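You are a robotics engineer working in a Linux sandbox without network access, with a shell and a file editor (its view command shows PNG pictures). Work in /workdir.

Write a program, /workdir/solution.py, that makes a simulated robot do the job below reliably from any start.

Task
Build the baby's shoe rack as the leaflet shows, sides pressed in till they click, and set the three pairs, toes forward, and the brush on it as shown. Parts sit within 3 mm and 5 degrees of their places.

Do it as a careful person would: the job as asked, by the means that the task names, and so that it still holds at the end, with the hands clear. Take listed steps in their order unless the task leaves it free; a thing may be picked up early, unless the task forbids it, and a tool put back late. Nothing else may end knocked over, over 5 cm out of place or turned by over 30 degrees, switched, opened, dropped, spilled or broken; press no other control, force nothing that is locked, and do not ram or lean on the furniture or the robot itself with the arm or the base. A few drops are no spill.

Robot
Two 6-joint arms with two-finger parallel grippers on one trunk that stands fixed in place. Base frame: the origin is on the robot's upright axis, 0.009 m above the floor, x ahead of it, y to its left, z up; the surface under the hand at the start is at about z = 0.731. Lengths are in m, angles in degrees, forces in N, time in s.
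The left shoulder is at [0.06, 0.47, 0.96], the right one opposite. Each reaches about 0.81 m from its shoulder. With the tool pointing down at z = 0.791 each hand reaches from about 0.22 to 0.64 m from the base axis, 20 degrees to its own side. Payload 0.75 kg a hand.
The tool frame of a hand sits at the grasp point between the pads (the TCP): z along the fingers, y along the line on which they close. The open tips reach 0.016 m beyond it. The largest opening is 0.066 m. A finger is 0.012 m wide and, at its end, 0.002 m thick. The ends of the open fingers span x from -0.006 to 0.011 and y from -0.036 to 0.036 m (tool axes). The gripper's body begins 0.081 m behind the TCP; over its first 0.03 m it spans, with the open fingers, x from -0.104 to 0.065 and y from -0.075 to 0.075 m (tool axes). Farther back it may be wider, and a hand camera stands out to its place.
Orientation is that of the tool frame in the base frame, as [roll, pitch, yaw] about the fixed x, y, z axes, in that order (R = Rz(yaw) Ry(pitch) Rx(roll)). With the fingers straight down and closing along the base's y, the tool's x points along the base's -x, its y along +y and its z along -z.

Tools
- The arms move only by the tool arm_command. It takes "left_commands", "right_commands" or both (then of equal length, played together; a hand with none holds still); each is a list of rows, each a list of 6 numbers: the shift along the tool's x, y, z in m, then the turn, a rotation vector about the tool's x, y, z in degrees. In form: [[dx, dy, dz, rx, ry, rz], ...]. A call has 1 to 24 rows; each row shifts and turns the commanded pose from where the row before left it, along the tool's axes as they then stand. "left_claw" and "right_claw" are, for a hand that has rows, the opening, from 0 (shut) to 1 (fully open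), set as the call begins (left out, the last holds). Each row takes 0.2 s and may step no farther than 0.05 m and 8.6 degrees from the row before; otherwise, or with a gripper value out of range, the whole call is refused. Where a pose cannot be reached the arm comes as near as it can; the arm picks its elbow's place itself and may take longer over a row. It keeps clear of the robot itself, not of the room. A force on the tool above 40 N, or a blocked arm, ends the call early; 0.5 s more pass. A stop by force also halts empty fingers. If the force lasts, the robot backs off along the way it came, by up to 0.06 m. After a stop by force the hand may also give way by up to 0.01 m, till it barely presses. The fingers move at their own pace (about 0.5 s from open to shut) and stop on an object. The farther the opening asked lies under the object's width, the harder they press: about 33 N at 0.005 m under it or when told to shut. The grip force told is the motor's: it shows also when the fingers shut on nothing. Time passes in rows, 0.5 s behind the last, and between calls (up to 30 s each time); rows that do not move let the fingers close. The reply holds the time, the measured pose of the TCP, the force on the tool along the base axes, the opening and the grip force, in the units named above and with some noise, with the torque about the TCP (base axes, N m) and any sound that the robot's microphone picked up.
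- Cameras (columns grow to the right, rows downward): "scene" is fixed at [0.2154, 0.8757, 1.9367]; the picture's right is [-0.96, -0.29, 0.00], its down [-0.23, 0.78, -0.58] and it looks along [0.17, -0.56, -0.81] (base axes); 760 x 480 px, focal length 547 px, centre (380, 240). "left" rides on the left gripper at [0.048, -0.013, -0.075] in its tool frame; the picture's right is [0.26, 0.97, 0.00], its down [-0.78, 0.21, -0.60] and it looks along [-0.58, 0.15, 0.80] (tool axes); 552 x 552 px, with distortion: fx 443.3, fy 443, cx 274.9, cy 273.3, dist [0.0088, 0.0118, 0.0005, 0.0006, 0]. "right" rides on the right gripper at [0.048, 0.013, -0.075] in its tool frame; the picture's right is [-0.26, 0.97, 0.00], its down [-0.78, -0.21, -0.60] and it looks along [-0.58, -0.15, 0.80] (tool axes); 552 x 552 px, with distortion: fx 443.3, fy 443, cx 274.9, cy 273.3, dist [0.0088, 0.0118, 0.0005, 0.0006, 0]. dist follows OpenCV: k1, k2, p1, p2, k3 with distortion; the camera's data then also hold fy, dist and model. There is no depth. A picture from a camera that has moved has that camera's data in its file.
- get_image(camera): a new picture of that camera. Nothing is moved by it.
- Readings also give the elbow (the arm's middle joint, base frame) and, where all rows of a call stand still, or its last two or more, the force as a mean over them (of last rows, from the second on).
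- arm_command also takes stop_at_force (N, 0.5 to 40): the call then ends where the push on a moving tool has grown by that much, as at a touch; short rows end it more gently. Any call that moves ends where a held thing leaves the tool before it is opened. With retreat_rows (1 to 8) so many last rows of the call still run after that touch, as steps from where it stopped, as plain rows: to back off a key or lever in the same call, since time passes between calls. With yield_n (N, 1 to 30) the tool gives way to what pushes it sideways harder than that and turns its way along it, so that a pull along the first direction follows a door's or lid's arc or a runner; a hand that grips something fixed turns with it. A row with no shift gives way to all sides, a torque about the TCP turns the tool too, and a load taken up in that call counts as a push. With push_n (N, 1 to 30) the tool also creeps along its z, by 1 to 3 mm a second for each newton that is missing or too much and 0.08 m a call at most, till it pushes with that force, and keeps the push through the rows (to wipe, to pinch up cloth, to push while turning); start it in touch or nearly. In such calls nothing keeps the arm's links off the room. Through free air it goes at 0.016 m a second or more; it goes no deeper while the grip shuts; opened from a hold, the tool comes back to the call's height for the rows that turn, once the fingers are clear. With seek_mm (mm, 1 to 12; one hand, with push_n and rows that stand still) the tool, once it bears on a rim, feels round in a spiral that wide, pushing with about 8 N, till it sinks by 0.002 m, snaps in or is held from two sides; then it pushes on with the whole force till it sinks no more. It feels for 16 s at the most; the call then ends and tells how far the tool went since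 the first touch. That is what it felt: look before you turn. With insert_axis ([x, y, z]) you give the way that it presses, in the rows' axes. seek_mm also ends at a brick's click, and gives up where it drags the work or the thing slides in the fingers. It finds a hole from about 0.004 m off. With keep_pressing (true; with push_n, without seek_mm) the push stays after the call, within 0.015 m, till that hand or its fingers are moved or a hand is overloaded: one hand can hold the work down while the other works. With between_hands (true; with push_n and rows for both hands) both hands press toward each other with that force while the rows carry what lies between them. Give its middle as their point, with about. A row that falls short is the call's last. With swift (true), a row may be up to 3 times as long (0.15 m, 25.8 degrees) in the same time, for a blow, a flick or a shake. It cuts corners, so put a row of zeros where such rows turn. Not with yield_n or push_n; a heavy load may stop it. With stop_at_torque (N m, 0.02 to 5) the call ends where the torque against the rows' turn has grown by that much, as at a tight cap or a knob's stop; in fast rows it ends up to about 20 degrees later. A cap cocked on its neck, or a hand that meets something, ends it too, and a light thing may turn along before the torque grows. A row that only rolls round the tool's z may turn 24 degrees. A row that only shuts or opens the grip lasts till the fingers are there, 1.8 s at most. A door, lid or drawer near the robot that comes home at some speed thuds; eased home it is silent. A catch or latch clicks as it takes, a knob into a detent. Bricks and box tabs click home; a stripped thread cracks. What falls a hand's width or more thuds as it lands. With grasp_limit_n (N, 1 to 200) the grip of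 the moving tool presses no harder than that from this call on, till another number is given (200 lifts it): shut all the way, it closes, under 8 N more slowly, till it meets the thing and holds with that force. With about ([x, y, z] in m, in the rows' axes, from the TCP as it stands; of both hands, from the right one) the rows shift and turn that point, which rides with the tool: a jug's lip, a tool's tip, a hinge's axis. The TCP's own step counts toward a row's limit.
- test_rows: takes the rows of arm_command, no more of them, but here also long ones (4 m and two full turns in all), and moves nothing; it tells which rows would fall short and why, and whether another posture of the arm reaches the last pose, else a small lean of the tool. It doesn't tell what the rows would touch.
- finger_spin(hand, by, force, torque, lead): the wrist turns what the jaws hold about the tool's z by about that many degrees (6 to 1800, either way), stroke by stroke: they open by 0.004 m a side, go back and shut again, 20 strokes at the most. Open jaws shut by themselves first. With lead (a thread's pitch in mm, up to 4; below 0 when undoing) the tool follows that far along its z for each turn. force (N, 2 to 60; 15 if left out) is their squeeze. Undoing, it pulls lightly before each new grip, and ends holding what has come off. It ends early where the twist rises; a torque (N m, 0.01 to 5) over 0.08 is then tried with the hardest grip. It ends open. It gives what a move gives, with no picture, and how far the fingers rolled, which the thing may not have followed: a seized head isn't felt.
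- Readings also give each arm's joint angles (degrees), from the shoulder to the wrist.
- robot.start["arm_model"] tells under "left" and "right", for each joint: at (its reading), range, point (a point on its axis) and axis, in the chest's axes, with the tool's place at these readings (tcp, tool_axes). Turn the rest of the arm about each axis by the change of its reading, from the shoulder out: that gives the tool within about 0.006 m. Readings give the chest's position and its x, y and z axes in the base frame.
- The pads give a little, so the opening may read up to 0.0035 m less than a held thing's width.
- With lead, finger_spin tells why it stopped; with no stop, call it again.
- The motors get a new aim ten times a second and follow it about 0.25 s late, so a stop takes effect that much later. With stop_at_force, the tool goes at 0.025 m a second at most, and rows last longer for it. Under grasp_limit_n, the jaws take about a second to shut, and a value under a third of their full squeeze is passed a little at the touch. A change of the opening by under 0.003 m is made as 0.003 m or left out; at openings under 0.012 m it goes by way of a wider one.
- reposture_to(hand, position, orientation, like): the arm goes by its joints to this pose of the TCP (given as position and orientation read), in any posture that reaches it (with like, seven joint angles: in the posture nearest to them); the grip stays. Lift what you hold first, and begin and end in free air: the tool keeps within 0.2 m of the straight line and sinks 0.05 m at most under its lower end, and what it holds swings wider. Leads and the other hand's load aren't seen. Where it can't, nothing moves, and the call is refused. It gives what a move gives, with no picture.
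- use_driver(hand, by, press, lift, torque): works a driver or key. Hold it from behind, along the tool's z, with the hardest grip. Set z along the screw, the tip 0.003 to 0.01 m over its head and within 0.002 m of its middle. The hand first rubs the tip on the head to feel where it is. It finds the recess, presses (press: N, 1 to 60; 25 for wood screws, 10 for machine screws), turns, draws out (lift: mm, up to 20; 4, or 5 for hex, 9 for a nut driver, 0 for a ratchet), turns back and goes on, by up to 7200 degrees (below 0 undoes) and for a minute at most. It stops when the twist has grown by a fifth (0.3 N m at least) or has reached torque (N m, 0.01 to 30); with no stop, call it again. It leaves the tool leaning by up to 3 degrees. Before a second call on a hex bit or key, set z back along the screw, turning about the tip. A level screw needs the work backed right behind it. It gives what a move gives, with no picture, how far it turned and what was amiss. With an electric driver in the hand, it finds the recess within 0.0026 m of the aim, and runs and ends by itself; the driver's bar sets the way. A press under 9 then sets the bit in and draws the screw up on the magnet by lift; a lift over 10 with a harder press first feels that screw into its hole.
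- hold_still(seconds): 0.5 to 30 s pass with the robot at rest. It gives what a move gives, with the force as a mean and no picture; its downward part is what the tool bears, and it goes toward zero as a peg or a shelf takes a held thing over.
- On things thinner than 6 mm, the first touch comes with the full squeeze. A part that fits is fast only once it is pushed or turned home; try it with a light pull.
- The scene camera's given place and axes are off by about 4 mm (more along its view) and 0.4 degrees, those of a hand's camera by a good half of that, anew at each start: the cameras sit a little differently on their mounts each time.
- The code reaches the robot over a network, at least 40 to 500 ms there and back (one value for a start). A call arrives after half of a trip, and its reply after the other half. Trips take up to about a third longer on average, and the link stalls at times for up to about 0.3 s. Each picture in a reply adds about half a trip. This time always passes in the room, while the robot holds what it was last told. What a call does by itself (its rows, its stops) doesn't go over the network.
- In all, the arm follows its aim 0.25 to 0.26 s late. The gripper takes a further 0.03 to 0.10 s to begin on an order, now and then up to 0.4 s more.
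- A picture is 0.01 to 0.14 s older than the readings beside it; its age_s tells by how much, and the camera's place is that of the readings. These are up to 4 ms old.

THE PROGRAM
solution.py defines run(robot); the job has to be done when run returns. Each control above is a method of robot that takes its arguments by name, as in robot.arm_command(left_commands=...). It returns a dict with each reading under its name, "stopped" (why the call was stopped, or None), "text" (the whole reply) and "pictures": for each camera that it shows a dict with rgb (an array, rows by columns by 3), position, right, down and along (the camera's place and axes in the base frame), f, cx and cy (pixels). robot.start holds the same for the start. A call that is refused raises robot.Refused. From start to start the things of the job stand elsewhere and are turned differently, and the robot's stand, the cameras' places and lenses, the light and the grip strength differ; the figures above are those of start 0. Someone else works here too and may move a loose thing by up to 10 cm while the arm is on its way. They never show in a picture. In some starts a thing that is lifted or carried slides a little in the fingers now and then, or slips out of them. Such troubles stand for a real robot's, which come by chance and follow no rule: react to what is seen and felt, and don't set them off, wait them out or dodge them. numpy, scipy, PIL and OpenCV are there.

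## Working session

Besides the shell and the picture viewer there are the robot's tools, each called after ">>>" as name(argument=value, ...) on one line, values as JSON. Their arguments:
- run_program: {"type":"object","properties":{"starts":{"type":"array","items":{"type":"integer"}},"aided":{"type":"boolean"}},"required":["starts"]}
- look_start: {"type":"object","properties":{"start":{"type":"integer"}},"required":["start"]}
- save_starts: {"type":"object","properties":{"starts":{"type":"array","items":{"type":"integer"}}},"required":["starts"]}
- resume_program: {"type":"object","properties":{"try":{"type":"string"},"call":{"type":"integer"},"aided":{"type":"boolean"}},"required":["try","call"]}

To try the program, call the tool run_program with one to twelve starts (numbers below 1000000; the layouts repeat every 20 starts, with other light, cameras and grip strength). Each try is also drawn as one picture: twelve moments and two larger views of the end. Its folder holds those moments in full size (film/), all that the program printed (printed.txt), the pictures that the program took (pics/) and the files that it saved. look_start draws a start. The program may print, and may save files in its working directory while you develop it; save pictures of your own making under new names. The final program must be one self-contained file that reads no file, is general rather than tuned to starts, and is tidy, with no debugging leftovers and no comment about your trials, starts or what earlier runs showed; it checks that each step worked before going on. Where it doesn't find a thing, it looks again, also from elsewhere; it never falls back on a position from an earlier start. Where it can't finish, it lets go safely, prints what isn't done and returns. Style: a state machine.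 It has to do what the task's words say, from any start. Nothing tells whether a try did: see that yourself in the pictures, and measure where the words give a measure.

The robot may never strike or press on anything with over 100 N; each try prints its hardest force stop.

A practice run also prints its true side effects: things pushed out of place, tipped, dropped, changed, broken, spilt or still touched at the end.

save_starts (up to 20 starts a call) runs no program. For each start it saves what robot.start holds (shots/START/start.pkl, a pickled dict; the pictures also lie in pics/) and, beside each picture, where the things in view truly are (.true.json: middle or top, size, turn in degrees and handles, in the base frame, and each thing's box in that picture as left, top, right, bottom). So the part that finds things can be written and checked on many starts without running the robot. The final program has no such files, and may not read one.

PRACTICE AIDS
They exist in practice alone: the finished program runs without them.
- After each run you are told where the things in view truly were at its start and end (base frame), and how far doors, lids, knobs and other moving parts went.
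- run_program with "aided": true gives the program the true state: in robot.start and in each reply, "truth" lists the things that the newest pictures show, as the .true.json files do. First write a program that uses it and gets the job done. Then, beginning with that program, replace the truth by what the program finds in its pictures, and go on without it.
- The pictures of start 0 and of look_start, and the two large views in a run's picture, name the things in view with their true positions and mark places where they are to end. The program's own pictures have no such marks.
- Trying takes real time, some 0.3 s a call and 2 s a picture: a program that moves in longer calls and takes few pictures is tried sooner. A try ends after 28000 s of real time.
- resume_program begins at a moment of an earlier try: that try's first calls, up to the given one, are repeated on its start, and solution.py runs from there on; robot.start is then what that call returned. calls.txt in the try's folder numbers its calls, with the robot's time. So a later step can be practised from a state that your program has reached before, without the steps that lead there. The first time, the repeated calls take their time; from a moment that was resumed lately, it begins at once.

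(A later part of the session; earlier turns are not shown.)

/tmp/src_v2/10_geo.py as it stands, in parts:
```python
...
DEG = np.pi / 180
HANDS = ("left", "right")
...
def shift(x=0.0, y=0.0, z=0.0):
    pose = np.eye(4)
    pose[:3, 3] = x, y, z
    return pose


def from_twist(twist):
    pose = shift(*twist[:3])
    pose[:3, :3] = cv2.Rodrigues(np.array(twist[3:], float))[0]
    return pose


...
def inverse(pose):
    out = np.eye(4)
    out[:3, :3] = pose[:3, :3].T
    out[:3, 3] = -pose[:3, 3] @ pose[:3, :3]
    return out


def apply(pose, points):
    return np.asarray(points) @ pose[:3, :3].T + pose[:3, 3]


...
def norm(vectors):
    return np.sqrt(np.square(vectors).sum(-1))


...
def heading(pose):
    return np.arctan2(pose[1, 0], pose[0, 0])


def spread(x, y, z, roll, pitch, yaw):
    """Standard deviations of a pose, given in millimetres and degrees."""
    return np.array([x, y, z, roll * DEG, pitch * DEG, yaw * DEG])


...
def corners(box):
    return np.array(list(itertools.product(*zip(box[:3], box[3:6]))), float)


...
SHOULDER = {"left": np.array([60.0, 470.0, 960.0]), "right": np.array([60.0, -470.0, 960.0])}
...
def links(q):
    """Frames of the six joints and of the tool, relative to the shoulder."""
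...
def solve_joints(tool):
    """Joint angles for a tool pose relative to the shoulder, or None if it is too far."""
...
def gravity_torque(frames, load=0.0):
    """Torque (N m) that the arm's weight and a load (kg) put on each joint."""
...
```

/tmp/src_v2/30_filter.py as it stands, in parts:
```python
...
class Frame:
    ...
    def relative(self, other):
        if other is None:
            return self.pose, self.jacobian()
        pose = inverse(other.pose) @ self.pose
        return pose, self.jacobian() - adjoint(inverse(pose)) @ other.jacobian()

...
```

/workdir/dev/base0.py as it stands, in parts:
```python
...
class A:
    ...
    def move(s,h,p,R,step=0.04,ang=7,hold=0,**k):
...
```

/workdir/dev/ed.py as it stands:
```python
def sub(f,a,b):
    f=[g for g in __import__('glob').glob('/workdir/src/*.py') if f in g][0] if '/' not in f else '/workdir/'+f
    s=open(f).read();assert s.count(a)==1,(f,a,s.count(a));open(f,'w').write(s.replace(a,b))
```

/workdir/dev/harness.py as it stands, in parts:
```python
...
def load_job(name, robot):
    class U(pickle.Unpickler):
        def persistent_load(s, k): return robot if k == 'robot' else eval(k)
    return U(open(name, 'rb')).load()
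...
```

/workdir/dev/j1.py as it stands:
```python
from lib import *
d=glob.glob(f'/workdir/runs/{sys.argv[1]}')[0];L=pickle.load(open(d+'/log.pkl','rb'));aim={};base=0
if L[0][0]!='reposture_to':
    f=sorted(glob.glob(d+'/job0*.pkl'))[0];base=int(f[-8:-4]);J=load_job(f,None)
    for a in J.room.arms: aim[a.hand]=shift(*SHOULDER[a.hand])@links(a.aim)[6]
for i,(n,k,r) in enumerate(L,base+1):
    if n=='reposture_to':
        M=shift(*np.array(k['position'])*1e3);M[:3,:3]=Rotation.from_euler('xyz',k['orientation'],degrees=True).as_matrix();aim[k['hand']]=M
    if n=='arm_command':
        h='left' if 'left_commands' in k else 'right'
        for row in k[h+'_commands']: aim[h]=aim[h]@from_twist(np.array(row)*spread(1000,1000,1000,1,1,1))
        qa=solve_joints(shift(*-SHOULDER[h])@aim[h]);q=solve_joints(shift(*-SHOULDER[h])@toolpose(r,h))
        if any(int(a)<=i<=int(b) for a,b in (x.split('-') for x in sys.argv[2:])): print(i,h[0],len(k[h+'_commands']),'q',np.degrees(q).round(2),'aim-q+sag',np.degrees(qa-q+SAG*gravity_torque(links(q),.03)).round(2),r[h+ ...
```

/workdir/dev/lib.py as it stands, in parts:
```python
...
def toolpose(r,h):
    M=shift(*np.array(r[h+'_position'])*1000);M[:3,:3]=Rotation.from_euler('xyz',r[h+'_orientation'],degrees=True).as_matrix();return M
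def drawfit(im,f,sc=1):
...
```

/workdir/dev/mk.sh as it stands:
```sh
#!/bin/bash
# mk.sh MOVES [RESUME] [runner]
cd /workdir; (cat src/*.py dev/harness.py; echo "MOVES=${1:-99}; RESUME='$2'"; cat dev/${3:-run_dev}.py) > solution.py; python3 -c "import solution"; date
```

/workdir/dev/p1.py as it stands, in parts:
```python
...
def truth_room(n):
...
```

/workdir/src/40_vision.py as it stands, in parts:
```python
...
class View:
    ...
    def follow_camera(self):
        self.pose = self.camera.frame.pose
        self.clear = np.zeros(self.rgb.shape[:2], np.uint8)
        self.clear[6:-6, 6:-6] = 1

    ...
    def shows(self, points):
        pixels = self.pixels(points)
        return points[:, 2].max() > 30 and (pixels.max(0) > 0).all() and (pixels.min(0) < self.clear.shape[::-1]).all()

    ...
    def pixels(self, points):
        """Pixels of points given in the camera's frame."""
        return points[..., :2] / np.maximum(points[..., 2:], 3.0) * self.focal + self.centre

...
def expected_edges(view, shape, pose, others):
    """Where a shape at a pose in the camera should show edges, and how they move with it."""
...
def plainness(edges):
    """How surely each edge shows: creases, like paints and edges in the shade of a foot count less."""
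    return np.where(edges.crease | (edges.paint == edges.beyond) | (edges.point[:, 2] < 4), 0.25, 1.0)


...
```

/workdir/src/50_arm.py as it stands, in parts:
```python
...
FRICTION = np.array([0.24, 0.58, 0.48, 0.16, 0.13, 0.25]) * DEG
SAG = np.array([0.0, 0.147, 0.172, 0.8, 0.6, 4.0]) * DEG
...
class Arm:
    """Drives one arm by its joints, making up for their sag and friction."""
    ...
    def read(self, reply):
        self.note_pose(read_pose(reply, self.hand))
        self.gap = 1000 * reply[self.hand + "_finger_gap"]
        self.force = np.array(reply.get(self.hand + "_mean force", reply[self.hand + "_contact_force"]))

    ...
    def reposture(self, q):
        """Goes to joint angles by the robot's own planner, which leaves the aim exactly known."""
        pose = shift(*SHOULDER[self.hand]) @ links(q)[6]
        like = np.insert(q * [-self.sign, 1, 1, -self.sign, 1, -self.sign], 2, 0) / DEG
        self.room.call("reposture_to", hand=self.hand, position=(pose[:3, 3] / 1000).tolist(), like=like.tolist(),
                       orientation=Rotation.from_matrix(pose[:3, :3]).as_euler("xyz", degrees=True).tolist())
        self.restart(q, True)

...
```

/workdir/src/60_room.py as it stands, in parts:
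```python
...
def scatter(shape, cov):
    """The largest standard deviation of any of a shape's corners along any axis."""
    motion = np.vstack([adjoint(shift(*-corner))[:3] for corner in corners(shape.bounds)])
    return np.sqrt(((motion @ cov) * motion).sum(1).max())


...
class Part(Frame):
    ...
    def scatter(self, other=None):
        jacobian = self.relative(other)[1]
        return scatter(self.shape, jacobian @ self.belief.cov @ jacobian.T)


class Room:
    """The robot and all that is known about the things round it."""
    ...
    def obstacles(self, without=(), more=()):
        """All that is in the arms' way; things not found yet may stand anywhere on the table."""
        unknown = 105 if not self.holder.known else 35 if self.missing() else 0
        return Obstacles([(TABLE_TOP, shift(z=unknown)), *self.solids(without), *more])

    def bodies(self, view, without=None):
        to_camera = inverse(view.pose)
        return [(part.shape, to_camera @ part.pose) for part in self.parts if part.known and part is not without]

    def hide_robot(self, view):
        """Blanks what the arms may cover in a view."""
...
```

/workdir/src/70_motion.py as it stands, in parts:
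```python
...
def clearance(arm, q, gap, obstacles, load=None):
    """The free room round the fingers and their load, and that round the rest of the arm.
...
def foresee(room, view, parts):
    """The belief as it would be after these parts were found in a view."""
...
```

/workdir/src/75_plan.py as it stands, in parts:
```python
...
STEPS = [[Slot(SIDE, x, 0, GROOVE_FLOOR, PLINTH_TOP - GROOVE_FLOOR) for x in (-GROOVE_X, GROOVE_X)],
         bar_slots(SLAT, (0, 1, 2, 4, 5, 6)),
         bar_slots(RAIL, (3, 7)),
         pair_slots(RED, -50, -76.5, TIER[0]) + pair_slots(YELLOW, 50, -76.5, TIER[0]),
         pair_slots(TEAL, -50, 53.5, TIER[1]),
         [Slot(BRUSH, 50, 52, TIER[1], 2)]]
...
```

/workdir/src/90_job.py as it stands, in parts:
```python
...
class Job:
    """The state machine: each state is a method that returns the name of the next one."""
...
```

```bash
cd /workdir; sed -E 's/ (pl|ho|si|sl|sh|br)[0-9]+!?:[^ ]*//g' runs/020_start6/notes.txt | grep '526. EXTRA'; cd dev; python3 - <<'E'
from lib import *
L=pickle.load(open('/workdir/runs/020_start6/log.pkl','rb'))
for i in (493,494,503,505,524,526):
    n,k,r=L[i-487];print(i,np.array(k['left_commands'])[:7]*[1e3,1e3,1e3,1,1,1] if i in(494,) else '',r['left_position'],r['left_joint angles'])
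E
```

```text
[526] EXTRA {'stopped': 'stopped in row 4 (left hand): the force on the tool passed its limit at 49 N (the readings are from after the stop); the commanded pose is now the measured one', 'left hand out of reach, approached as far as the arm can': "row 4 (row 4: the arm would meet the robot's body; short by 0.033 m and 4.0 degrees)", 'stops so far': '1, the hardest at 49 N', 'stopped in row 4 (left hand)': 'the force on the tool passed its limit at 49 N (the readings are from after the stop); the commanded pose is now the measured one'}
493  [0.3282, 0.2963, 0.7964] [32.4, 16.5, 0.0, 125.0, 1.3, 41.2, 129.6]
494 [[-43.466  -4.964   5.627  -2.358  -1.242  -6.935]
 [-41.692  -0.894   7.187  -2.644  -1.181  -6.764]
 [-39.295   1.011   7.525  -2.861  -0.921  -6.718]
 [-36.858   2.924   7.857  -3.077  -0.663  -6.655]
 [-34.386   4.839   8.181  -3.29   -0.408  -6.575]
 [-31.886   6.754   8.496  -3.5    -0.157  -6.478]
 [-29.364   8.665   8.8    -3.707   0.091  -6.366]] [0.202, 0.4994, 0.7757] [-13.4, 11.4, 0.0, 148.5, 1.8, 42.4, 129.8]
503  [0.3271, 0.2978, 0.7996] [36.6, 19.5, 0.0, 119.9, -7.8, 50.8, 143.5]
505  [0.2246, 0.456, 0.8138] [11.8, 0.6, 0.0, 147.6, -7.7, 48.6, 143.7]
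524  [0.3287, 0.2973, 0.8003] [28.8, 18.9, 0.0, 120.6, 8.4, 49.5, 124.3]
526  [0.2757, 0.3292, 0.7983] [28.0, 13.9, 0.0, 131.1, 8.8, 48.6, 123.9]
```

```bash
cd /workdir/dev; python3 -c "
from ed import sub
sub('50_arm','q + self.bias + FRICTION','q + FRICTION')"
cat > m1.py <<'E'
# kinematic mock: whole job without physics or vision
from p1 import *
import lib
G=lib.__dict__
class Mock:
    class Refused(Exception): pass
    def __init__(s,R):
        s.R=R;s.start=R.robot.start;s.cmd={a.hand:links(a.tool.q)[6] for a in R.arms};s.q={a.hand:a.tool.q for a in R.arms};s.gap={h:66 for h in HANDS};s.t=0;s.n=0;s.rng=np.random.default_rng(0);s.worst=[]
    def reply(s):
        r=dict(stopped=None,text='',t=s.t);s.n+=1
        for h in HANDS:
            P=shift(*SHOULDER[h])@links(s.q[h]+SAG*gravity_torque(links(s.q[h])))[6]
            r.update({h+'_position':P[:3,3]/1e3,h+'_orientation':Rotation.from_matrix(P[:3,:3]).as_euler('xyz',degrees=True),h+'_finger_gap':s.gap[h]/1e3,h+'_contact_force':[0,0,0]})
        if any(f.name=='press' for f in traceback.extract_stack(limit=8)): r['heard']='snap'
        return r
    def go(s,h):
        qa=solve_joints(s.cmd[h]@from_twist(s.rng.normal(0,1,6)*spread(.2,.2,.2,.08,.08,.08)))
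        if qa is None: print('  UNREACHABLE');return
        s.q[h]=np.clip(s.q[h],qa-FRICTION,qa+FRICTION);a=s.R.arms[h=='right'];q=s.q[h]+SAG*gravity_torque(links(s.q[h]))
        c=clearance(a,q,s.gap[h],s.O)
        if min(c)<-1.5: s.worst.append((round(float(min(c)),1),'FB'[int(np.argmin(c))],[f.name for f in traceback.extract_stack()][2:-5]))
    def reposture_to(s,hand,position,orientation,like):
        M=shift(*np.array(position)*1e3-SHOULDER[hand]);M[:3,:3]=Rotation.from_euler('xyz',orientation,degrees=True).as_matrix();s.cmd[hand]=M;s.O=s.R.obstacles();s.go(hand);return s.reply()
    def arm_command(s,**k):
        h='left' if 'left_commands' in k else 'right';a=s.R.arms[h=='right'];s.O=s.R.obstacles([a.held])
        if h+'_claw' in k: s.gap[h]=max(66*k[h+'_claw'],a.grasp.width-1 if a.held else 0)
        for row in np.array(k[h+'_commands']):
            assert norm(row[:3])<.05 and norm(row[3:])<8.6
            s.cmd[h]=s.cmd[h]@from_twist(row*spread(1e3,1e3,1e3,1,1,1));s.t+=.2
            if norm(row)>1e-6: s.go(h)
        s.t+=.9;return s.reply()
def observe(R,camera):
    view=copy.copy(camera.view);view.follow_camera();R.hide_robot(view);view.fits={p:None for p in R.parts};R.robot.t+=.6;R.robot.n+=1
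    for p in {R.plinth,R.job.move.part if R.job.move else R.plinth,*[q for q in R.pieces if q.scatter(R.plinth)>.9 and q.slot]}:
        pose=p.relative(camera.frame)[0]
        if view.shows(apply(pose,corners(p.shape.bounds))) and plainness(expected_edges(view,p.shape,pose,R.bodies(view,p))).sum()>18:
            R.belief.cov[:]=foresee(R,view,[p]).cov;view.fits[p]=Record(good=True,absent=False)
    return view
Room.observe=observe;Arm.home_in=lib._home;G['note']=lambda *a:None
for n in map(int,sys.argv[1:]):
    R=truth_room(n);job=Job(R.robot);job.room=R;R.job=job;M=R.robot=Mock(R);R.belief.cov*=.003;t=time.time()
    for a in R.arms: a.reposture(a.rest)
    state='choose';out=[]
    while state:
        try: state=getattr(job,state)()
        except Trouble as e: out.append(f'{state} {job.move.part.shape.name}: {e}');job.troubles+=1;state='recover' if job.troubles<6 and state!='finish' else None
        if M.worst: out.append((job.move.part.shape.name,min(M.worst)));M.worst=[]
    print(n,'placed',sum(bool(p.slot) for p in R.pieces),'moves',job.moves,'t',round(M.t),'calls',M.n,'cpu',round(time.time()-t),*out,sep=' ',flush=True)
E
(timeout 550 python3 m1.py 6 > /tmp/pa.txt 2>&1 &  timeout 550 python3 m1.py 9 > /tmp/pb.txt 2>&1; wait); cat /tmp/pa.txt /tmp/pb.txt | cut -c1-1500
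```

```text
6 placed 17 moves 30 t 1740 calls 1040 cpu 65
9 placed 17 moves 33 t 1884 calls 1096 cpu 78
```

```bash
cd /workdir/dev; ./mk.sh 4 019_start6/job0486.pkl; (nohup python3 m1.py 0 1 3 4 5 7 8 10 11 12 13 14 15 16 17 18 19 > /tmp/pa.txt 2>&1 &)
```

```text
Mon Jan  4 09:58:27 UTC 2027
```

>>> resume_program(try="019_start6", call=486, aided=true)

```text
start 6: the program ran to its end; ended at 1319 s after 172 calls; force stops 0; side effects: none; picture: runs/021_start6/film.png
truly, at the start (base frame, m): rack plinth middle [0.44, 0.016, 0.752], turned -81.0 degrees; rack slat middle [0.228, 0.302, 0.752], turned -85.0 degrees; rack slat middle [0.289, 0.282, 0.752], turned -86.0 degrees; rack slat middle [0.37, 0.336, 0.752], turned -82.0 degrees; heel rail middle [0.332, 0.286, 0.76], turned -83.0 degrees; rack slat middle [0.627, 0.303, 0.752], turned 88.0 degrees; rack slat middle [0.423, 0.309, 0.752], turned -91.0 degrees; rack slat middle [0.537, 0.352, 0.752], turned -88.0 degrees; heel rail middle [0.487, 0.358, 0.76], turned -83.0 degrees; pram shoe middle [0.629, -0.275, 0.758], turned 100.0 degrees; pram shoe middle [0.675, -0.382, 0.758], turned 106.0 degrees; pram shoe middle [0.35, -0.277, 0.758], turned 93.0 degrees; pram shoe middle [0.357, -0.355, 0.758], turned -96.0 degrees; pram shoe middle [0.524, -0.47, 0.758], turned 93.0 degrees; pram shoe middle [0.478, -0.297, 0.758], turned -22.0 degrees; small shoe brush middle [0.663, -0.162, 0.757], turned -51.0 degrees
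truly, at the end (base frame, m): rack plinth middle [0.431, 0.04, 0.752], turned -86.0 degrees; rack slat middle [0.385, 0.038, 0.781], turned 94.0 degrees; rack slat middle [0.483, 0.044, 0.836], turned 94.0 degrees; rack slat middle [0.321, 0.033, 0.781], turned 94.0 degrees; heel rail middle [0.417, 0.04, 0.789], turned -86.0 degrees; rack slat middle [0.451, 0.042, 0.836], turned 94.0 degrees; rack slat middle [0.515, 0.047, 0.836], turned -86.0 degrees; rack slat middle [0.353, 0.035, 0.781], turned 94.0 degrees; heel rail middle [0.547, 0.049, 0.844], turned -86.0 degrees; pram shoe middle [0.629, -0.275, 0.758], turned 100.0 degrees; pram shoe middle [0.35, -0.277, 0.758], turned 93.0 degrees; pram shoe middle [0.357, -0.355, 0.758], turned -96.0 degrees; pram shoe middle [0.524, -0.47, 0.758], turned 93.0 degrees; pram shoe middle [0.478, -0.297, 0.758], turned -22.0 degrees; small shoe brush middle [0.663, -0.162, 0.757], turned -51.0 degrees; stepped side middle [0.424, 0.145, 0.797], turned -86.0 degrees
placed 10 moves 11 troubles 1
```

```bash
cd /workdir; grep -v view runs/021_start6/notes.txt | sed 's/hover miss \[[^]]*\]//; s/cpu=[0-9]*//' | cut -c1-160 | head -90; cat /tmp/pa.txt | cut -c1-400
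```

```text
[486] == pick t=0  rail 12 left lean-0 roll0 at[ 0. 0. 22.] cost 2.29 from [333. 291. 0.] SLOT [ -0. -12. 31.]
[495]  home 3 0.99 q2 124
[497] take  at grasp [-1.61 0.52 0.67 -0.26 -0.03 -0.36] [-0.24 -0.19 0.57]
[498] closed 15.20 of 16.00
[499] in hand [-1.65 -0.1 0.86 -0.04 0.42 -0.04] 1.18 gap 15.20
[501] in hand [-1.68 -0.16 0.83 -0.2 0.63 0.04] 1.43 gap 15.20
[504] in hand [-1.74 -0.2 0.98 -0.24 0.68 0.06] 1.73 gap 15.20
[511] inspected [-1.88 0.24 1.39 -0.34 0.4 0. ] 0.33
[513]  home 1 0.79 q2 49
[515] in hand [-1.85 0.24 1.3 -0.27 0.41 0.06] 0.58 gap 15.20
[515] over 0.41
[521] lowered 1.93 [-0.33 -0.61 1.87 -0.04 0.29 0.2 ] [-2.72 2.34 4.01]
[526] LEFT rail [-0.91 -0.59 -0.58 5.19 0.4 0.13] 0.60
[526] == pick t=1088  rail 12 left lean-0 roll-16 at[ 0. -1. 20.] cost 4.25 from [431. 20. 30.] SLOT [ -0. -12. 31.]
[533]  home 1 1.28 q2 59
[535] take  at grasp [ 0.57 -0.9 -1.17 0.31 0.31 -0.1 ] [ 0.1 -0.73 0.64]
[536] closed 15.20 of 18.51
[537] in hand [ 0.61 -3.23 1.1 -11.07 0.02 -0.19] 1.51 gap 15.20
[539] in hand [ 0.5 -3.83 -0.91 -10.72 -22.85 3.25] 5.28 gap 15.20
[541] in hand [ -0.11 -3.68 0.22 -10.65 -26.37 3.53] 5.37 gap 15.20
[548] inspected [ 7.13 -4.52 3.68 -14.01 -27.22 2.81] 0.40
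[551]  home 2 0.93 q2 87
[553] in hand [ 7.49 -4.71 3.46 -14.24 -27.72 3.13] 0.62 gap 15.20
[553] over 1.32
[557] lowered 11.53 [-0.84 -2.86 11.24 -0.19 0.5 0.46] [-2.39 2.75 5.97]
[562]  home 1 0.68 q2 87
[564] in hand [ 7.64 -4.44 4.92 -14.44 -28.07 3.36] 0.68 gap 15.20
[564] over 1.49
[568] lowered 12.69 [-1.23 -2.78 12.42 -0.12 0.42 0.3 ] [-2.61 2.98 6.38]
[573]  home 1 0.56 q2 87
[575] in hand [ 7.44 -4.64 4.67 -14.75 -28.56 3.54] 0.86 gap 15.20
[575] over 1.40
[579] lowered 11.74 [-1.08 -2.05 11.56 0.06 0.26 0.08] [-4.26 3.85 8.17]
[584]  home 1 0.78 q2 87
[586] in hand [ 7.7 -4.76 4.35 -14.95 -27.16 3.54] 0.46 gap 15.20
[586] over 0.65
[589] lowered 13.35 [-1.42 -3.27 13.01 -0.1 0.41 0.38] [-2.15 1.2 4.45]
[592] TROUBLE insert the rail doesn't go into its place
[594] == carry t=1210  rail 12 left lean27 roll-1 at[ 0. -0. 17.] cost 5.68 from [423. 25. 117.] to [362. 426. 0.]
[595] in hand [ 7.69 -4.75 4.37 -14.95 -28.06 3.78] 1.30 gap 15.20
[597] in hand [ 7.76 -4.79 4.25 -14.95 -28.18 3.81] 1.65 gap 15.20
[600]  home 2 1.58 q2 138
[602] in hand [ 7.81 -4.77 4.26 -14.94 -28.18 3.81] 1.66 gap 15.20
[602] over 19.89
[604]  home 1 0.97 q2 137
[606] in hand [ 7.83 -4.77 4.26 -14.94 -28.19 3.82] 1.71 gap 15.20
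[606] over 1.54
[608] lowered 0.53 [-1.59 4.32 0.54 0.58 0.29 -0.79] [-6.52 1.94 14.25]
[611]  home 1 1.18 q2 137
[613] in hand [ 7.85 -4.77 4.25 -14.93 -28.64 3.91] 1.75 gap 15.20
[613] over 0.93
[615] lowered 0.55 [-0.55 0.77 0.55 0.34 0.21 -0.03] [-4.63 0.5 10.88]
[620] LEFT rail [-0.8 -0.37 0. -0. 0. -0.03] 0.59
[620] == pick t=1250  rail 12 left lean-0 roll0 at[ 0. 0. 22.] cost 2.16 from [361. 445. -0.] SLOT [ 0. -12. 31.]
[628]  home 2 0.61 q2 129
[630] take  at grasp [ 0.12 0.83 -0.17 -0.04 0.1 0.23] [0.43 0.09 1.02]
[631] closed 15.20 of 16.00
[632] in hand [ 0.18 0.02 -0.03 0.13 0.35 0.23] 1.22 gap 15.20
[634] in hand [ 0.18 -0. -0.04 0.04 0.34 0.25] 2.45 gap 15.20
[636] in hand [ 0.3 -0.02 0.27 0.12 0.53 0.24] 1.79 gap 15.20
[643] inspected [0.46 0.61 0.5 0.12 0.19 0.06] 0.33
[646]  home 2 0.42 q2 63
[648] in hand [0.4 0.5 0.17 0.05 0.14 0.08] 0.53 gap 15.20
[648] over 0.99
[652] lowered -0.07 [ 0.08 -0.54 -0.15 -0.03 0.23 -0.22] [-0.66 0.53 1.95]
[657] PLACED rail [-0.9 -0.1 -0.65 6.22 0.4 0.05] 0.69
0 placed 17 moves 31 t 1795 calls 1050 cpu 63
1 placed 17 moves 30 t 1692 calls 1005 cpu 62
3 placed 17 moves 35 t 1882 calls 1103 cpu 79 carry slat: the left arm can't reach carry shoe: the right arm can't reach
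4 placed 17 moves 42 t 2428 calls 1428 cpu 90 ('rail', (-3.9, 'F', ['let_go', 'rise'])) ('rail', (-4.2, 'F', ['let_go', 'rise'])) ('rail', (-3.7, 'F', ['let_go', 'rise'])) ('rail', (-4.2, 'F', ['let_go', 'rise'])) ('rail', (-4.6, 'F', ['let_go', 'rise'])) ('rail', (-4.2, 'F', ['let_go', 'rise'])) ('rail', (-3.6, 'F', ['let_go', 'rise'])) ('rail', (-4.2, 'F', ['let_go', 'rise'])) ('rail', (-4.1, 'F
```

```bash
cd /workdir/dev; cat > tr.py <<'E'
import pickle,sys,glob,numpy as np
# tr.py RUN name [a-b]: changes of the true poses
d=glob.glob(f'/workdir/runs/{sys.argv[1]}')[0];L=pickle.load(open(d+'/log.pkl','rb'));base=0 if L[0][0]!='reposture_to' else int(sorted(glob.glob(d+'/job[0-9]*.pkl'))[0][-8:-4])
a,b=map(int,sys.argv[3].split('-')) if len(sys.argv)>3 else (0,1e9);seen=[];tol=float(sys.argv[4]) if len(sys.argv)>4 else 1.5
for i,(n,k,r) in enumerate(L,base+1):
    T=r.get('truth') or []
    for t in (T['things'] if isinstance(T,dict) else T) if n=='get_image' else []:
        if any(s in t['name'] for s in sys.argv[2].split(',')):
            v=np.r_[np.array(t['centre'])*1e3,t.get('yaw',0),t.get('tilt',0)]
            if not any(nm==t['name'] and np.abs(v-u).max()<tol for nm,u in seen):
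                seen.append((t['name'],v))
                if a<=i<=b: print(f'[{i}]',t['name'].split()[-1],*v.round().astype(int),end='; ')
print()
E
python3 tr.py '021*' plinth,rail; python3 j1.py '021*' 517-524 538-538 554-560 590-597| awk '{print}' | sed -E 's/q \[.*sag \[[^]]*\]//' | tr '\n' ';'
```

```text
[2] plinth 440 16 752 -82 0; [2] rail 332 286 760 -83 0; [2] rail 554 33 844 -81 0; [15] rail 333 285 822 -82 1; [18] rail 424 13 849 -82 10; [20] rail 424 12 821 -82 9; [28] rail 425 14 808 -81 9; [39] rail 426 14 789 -81 0; [51] rail 425 13 792 -82 18; [53] plinth 440 27 752 -82 0; [53] rail 415 10 833 -75 29; [53] rail 555 43 844 -82 0; [55] plinth 431 41 752 -86 0; [55] rail 415 16 848 -82 14; [55] rail 546 49 844 -86 0; [57] rail 416 16 820 -82 13; [66] rail 417 18 810 -85 10; [74] rail 418 19 814 -85 10; [77] rail 417 18 808 -85 10; [106] rail 418 18 817 -85 10; [109] rail 418 19 877 -85 10; [111] rail 357 419 822 -69 1; [115] rail 359 420 769 -69 1; [119] rail 359 438 769 -69 1; [126] rail 360 440 768 -69 0; [133] rail 361 439 760 -69 0; [146] rail 359 439 760 -70 0; [148] rail 362 439 821 -70 0; [150] rail 414 38 851 -87 10; [152] rail 415 36 821 -87 9; [161] rail 416 40 810 -86 9; [170] rail 417 40 789 -86 0; 
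517 l 4  [-0.5, -0.2, -0.1] 0.0152;518 l 4  [-0.9, -0.1, 4.7] 0.0152;519 l 4  [-3.5, 4.0, 4.7] 0.0152;520 l 3  [-2.1, 2.9, 4.1] 0.0152;521 l 3  [-2.7, 2.6, 3.7] 0.0152;522 l 2  [2.4, -4.9, -0.4] 0.0152;523 l 4  [-1.6, 2.2, -0.4] 0.0222;524 l 8  [0.0, -0.3, -1.4] 0.0222;538 l 8  [-0.9, -4.5, -8.7] 0.0152;554 l 4  [0.1, 0.3, 0.1] 0.0152;555 l 4  [-0.4, 0.1, 2.3] 0.0152;556 l 3  [-2.1, 2.7, 5.8] 0.0152;557 l 3  [-2.5, 2.1, 6.0] 0.0152;558 l 8  [-0.3, 0.1, -2.7] 0.0152;559 r 7  [-3.7, -0.5, -0.3] 0.0659;590 l 8  [1.3, -0.9, -2.3] 0.0152;591 r 6  [0.5, -0.4, -1.5] 0.0659;593 l 3  [0.0, -0.8, -1.9] 0.0152;594 l 8  [-0.4, 0.2, -1.9] 0.0152;596 l 20  [0.4, -0.5, -0.2] 0.0152;
```

```bash
cd /workdir; python3 -c "
import cv2
im=cv2.imread('runs/021_start6/film.png');cv2.imwrite('/tmp/a.png',cv2.resize(im[700:880,190:430],None,fx=3,fy=3,interpolation=cv2.INTER_CUBIC))"; sed -i "s/base=0 if L\[0\]\[0\]!='reposture_to' else/base=0 if L[0][0]=='reposture_to' else/" dev/tr.py; cat /tmp/pa.txt | tail -n +5 | cut -c1-300
```

```text
5 placed 17 moves 42 t 2458 calls 1457 cpu 95 ('rail', (-2.4, 'F', ['let_go', 'rise'])) ('rail', (-2.6, 'F', ['let_go', 'rise'])) ('rail', (-2.7, 'F', ['let_go', 'rise'])) ('rail', (-2.3, 'F', ['let_go', 'rise'])) ('rail', (-2.6, 'F', ['let_go', 'rise'])) ('rail', (-1.9, 'F', ['let_go', 'rise'])) ('
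```

View /tmp/a.png

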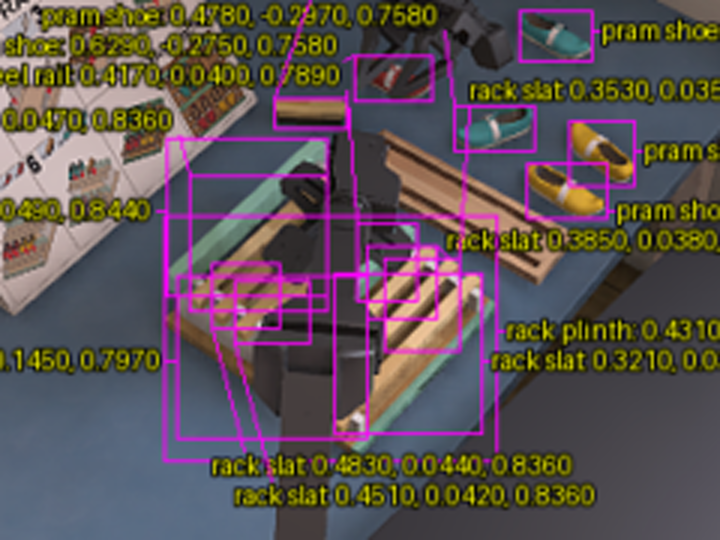

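```bash
cd /workdir/dev; python3 - <<'E'
from lib import *
R=load_job('/workdir/runs/021_start6/end.pkl',None);v=R.overview;R=R.room
im=cv2.resize(cv2.imread('/workdir/runs/021_start6/film.png')[740:870,230:380],None,fx=5,fy=5,interpolation=cv2.INTER_CUBIC)
for s in sum(STEPS[3:],[]):
    p=v.pixels(apply(inverse(R.scene.frame.pose)@R.plinth.pose@s.poses[0],corners(s.shape.bounds)));p=((p+.5)*[636/760,400/480]+[0,600]-[230,740])*5
    cv2.rectangle(im,tuple(np.int32(p.min(0)).tolist()),tuple(np.int32(p.max(0)).tolist()),(0,255,0))
print(R.plinth.pose[:3,3],heading(R.plinth.pose)/DEG,(inverse(R.base.pose)@R.plinth.pose)[:3,3],v.rgb.shape);cv2.imwrite('/tmp/a.png',im)
E
```

```text
[433.517  47.478   0.001] -85.54467973233557 [434.533  37.298 743.685] (480, 760, 3)
```

View /tmp/a.png

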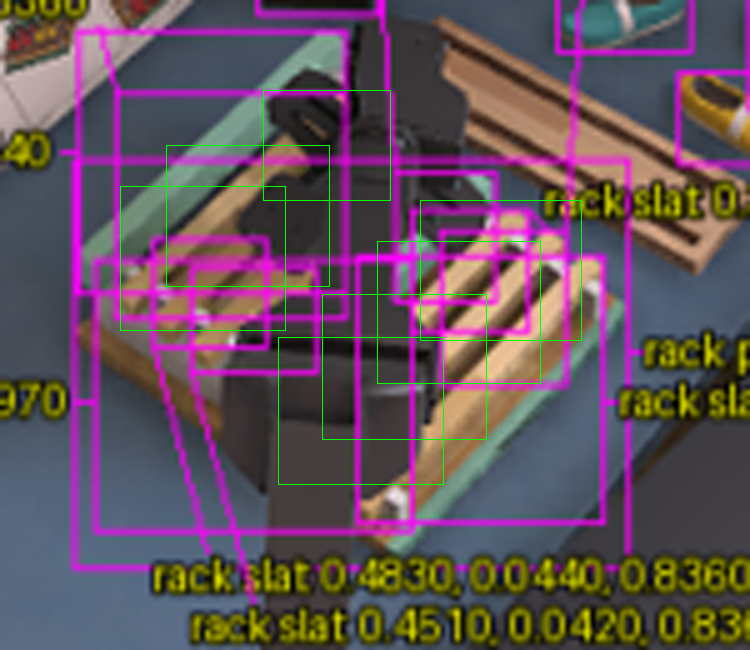

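```bash
cd /workdir; ls -la pics | head -30; cat dev/sheet.py | head -30; ls runs/003_start0/pics runs/004_start0/pics | head -20
```

```text
total 19632
drwxr-xr-x 2 agent agent    4096 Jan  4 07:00 .
drwxr-xr-x 8 agent agent    4096 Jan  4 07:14 ..
-rw-r--r-- 1 agent agent 1675588 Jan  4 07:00 above.png
-rw-r--r-- 1 agent agent  101919 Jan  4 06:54 lay.png
-rw-r--r-- 1 agent agent 3269380 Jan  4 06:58 lay2.png
-rw-r--r-- 1 agent agent 2841520 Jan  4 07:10 m.png
-rw-r--r-- 1 agent agent 1375256 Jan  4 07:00 m2.png
-rw-r--r-- 1 agent agent 2271009 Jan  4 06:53 sheet0.png
-rw-r--r-- 1 agent agent 2060318 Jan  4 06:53 sheet1.png
-rw-r--r-- 1 agent agent 2135539 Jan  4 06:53 sheet2.png
-rw-r--r-- 1 agent agent 2210003 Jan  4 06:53 sheet3.png
-rw-r--r-- 1 agent agent 2132127 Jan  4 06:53 sheet4.png
import pickle,cv2,numpy as np
ims=[]
for s in range(20):
    d=pickle.load(open(f'shots/{s}/start.pkl','rb'))
    p=d['pictures']['scene']
    im=p['rgb'][:,:,::-1].copy()
    print(s,im.shape,p['position'],p['along'],p['f'],p.get('dist'), d['pictures']['left']['rgb'].shape, d['pictures']['left']['f'],d['pictures']['left'].get('dist'), d['left_position'],d['right_position'])
    im=cv2.resize(im,(760,480))
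    cv2.putText(im,str(s),(10,30),0,1,(0,0,255),2)
    ims.append(im)
for k in range(5):
    cv2.imwrite(f'pics/sheet{k}.png',np.vstack([np.hstack(ims[4*k:4*k+2]),np.hstack(ims[4*k+2:4*k+4])]))
runs/003_start0/pics:
000_left.json
000_left.png
000_right.json
000_right.png
000_scene.json
000_scene.png
003_scene.json
003_scene.png
005_left.json
005_left.png
008_left.json
008_left.png
010_left.json
010_left.png
012_left.json
012_left.png
014_left.json
014_left.png
017_left.json
```

```bash
cd /workdir; ls pics; cat dev/rect.py | head -30; ls /tmp/*.png | head -40 | tr '\n' ' '
```

```text
above.png
lay.png
lay2.png
m.png
m2.png
sheet0.png
sheet1.png
sheet2.png
sheet3.png
sheet4.png
import cv2,numpy as np
K=np.array([[443.3,0,274.9],[0,443,273.3],[0,0,1]]);D=np.array([0.0088,0.0118,0.0005,0.0006,0])
S=3.2
def rect(f,c):
    im=cv2.undistort(cv2.imread(f),K,D)
    # corners: front-left, front-right, back-right, back-left
    dst=np.array([[-125,-140],[125,-140],[125,140],[-125,140]],float)
    px=np.c_[(dst[:,0]+135)*S,(150-dst[:,1])*S].astype('f4')
    H=cv2.getPerspectiveTransform(np.array(c,'f4'),px)
    return im,H
def warp(im,H): return cv2.warpPerspective(im,H,(int(270*S),int(300*S)),flags=cv2.INTER_CUBIC)
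c=np.array([[241,48],[48,703],[979,824],[1055,76]])/5+190-0.4
a,Ha=rect('runs/004_start0/pics/107_right.png',c)
A=warp(a,Ha)
def refine(im,H):
    B=warp(im,H);g=lambda x:cv2.cvtColor(x,cv2.COLOR_BGR2GRAY).astype('f4')
    hp=lambda x:(x-cv2.GaussianBlur(x,(0,0),30))/cv2.GaussianBlur(x+5,(0,0),30)
    W=np.eye(3,dtype='f4')
    for s in (12,6,2):
        _,W=cv2.findTransformECC(cv2.GaussianBlur(hp(g(A)),(0,0),s),cv2.GaussianBlur(hp(g(B)),(0,0),s),W,cv2.MOTION_HOMOGRAPHY,(3,100,1e-6))
    return warp(im,np.linalg.inv(W)@H)
B=refine(*rect('runs/005_start12/pics/012_right.png',[[296,211],[103,293],[190,575],[408,435]]))
C=refine(*rect('runs/005_start14/pics/010_right.png',[[70,212],[-5,475],[323,531],[345,213]]))
for I in(A,B,C):
    for x in range(-130,131,10): cv2.line(I,(int((x+135)*S),0),(int((x+135)*S),14 if x%50 else 26),(255,0,0))
    for y in range(-150,151,10): cv2.line(I,(0,int((150-y)*S)),(14 if y%50 else 26,int((150-y)*S)),(255,0,0))
cv2.imwrite('pics/above.png',np.hstack([B,C]));np.save('dev/above.npy',np.array([A,B,C]))
from scipy.signal import find_peaks
for I in (A,B,C):
    g=I.astype(float).sum(2)
/tmp/a.png 
```

```bash
cd /workdir/dev; python3 - <<'E'
from lib import *
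A=np.load('above.npy')[1].copy();S=3.2
for s in sum(STEPS[1:],[]):
    p=apply(s.poses[0],corners(s.shape.bounds));p=np.c_[(p[:,0]+135)*S,(150-p[:,1])*S]
    cv2.rectangle(A,tuple(np.int32(p.min(0)).tolist()),tuple(np.int32(p.max(0)).tolist()),(255,0,255))
im=cv2.imread('/workdir/runs/004_start0/pics/107_right.png')
cv2.imwrite('/tmp/a.png',np.hstack([cv2.resize(A,(648,720),interpolation=cv2.INTER_AREA),cv2.resize(im,(720,720))]))
E
```

```text
(no output)
```

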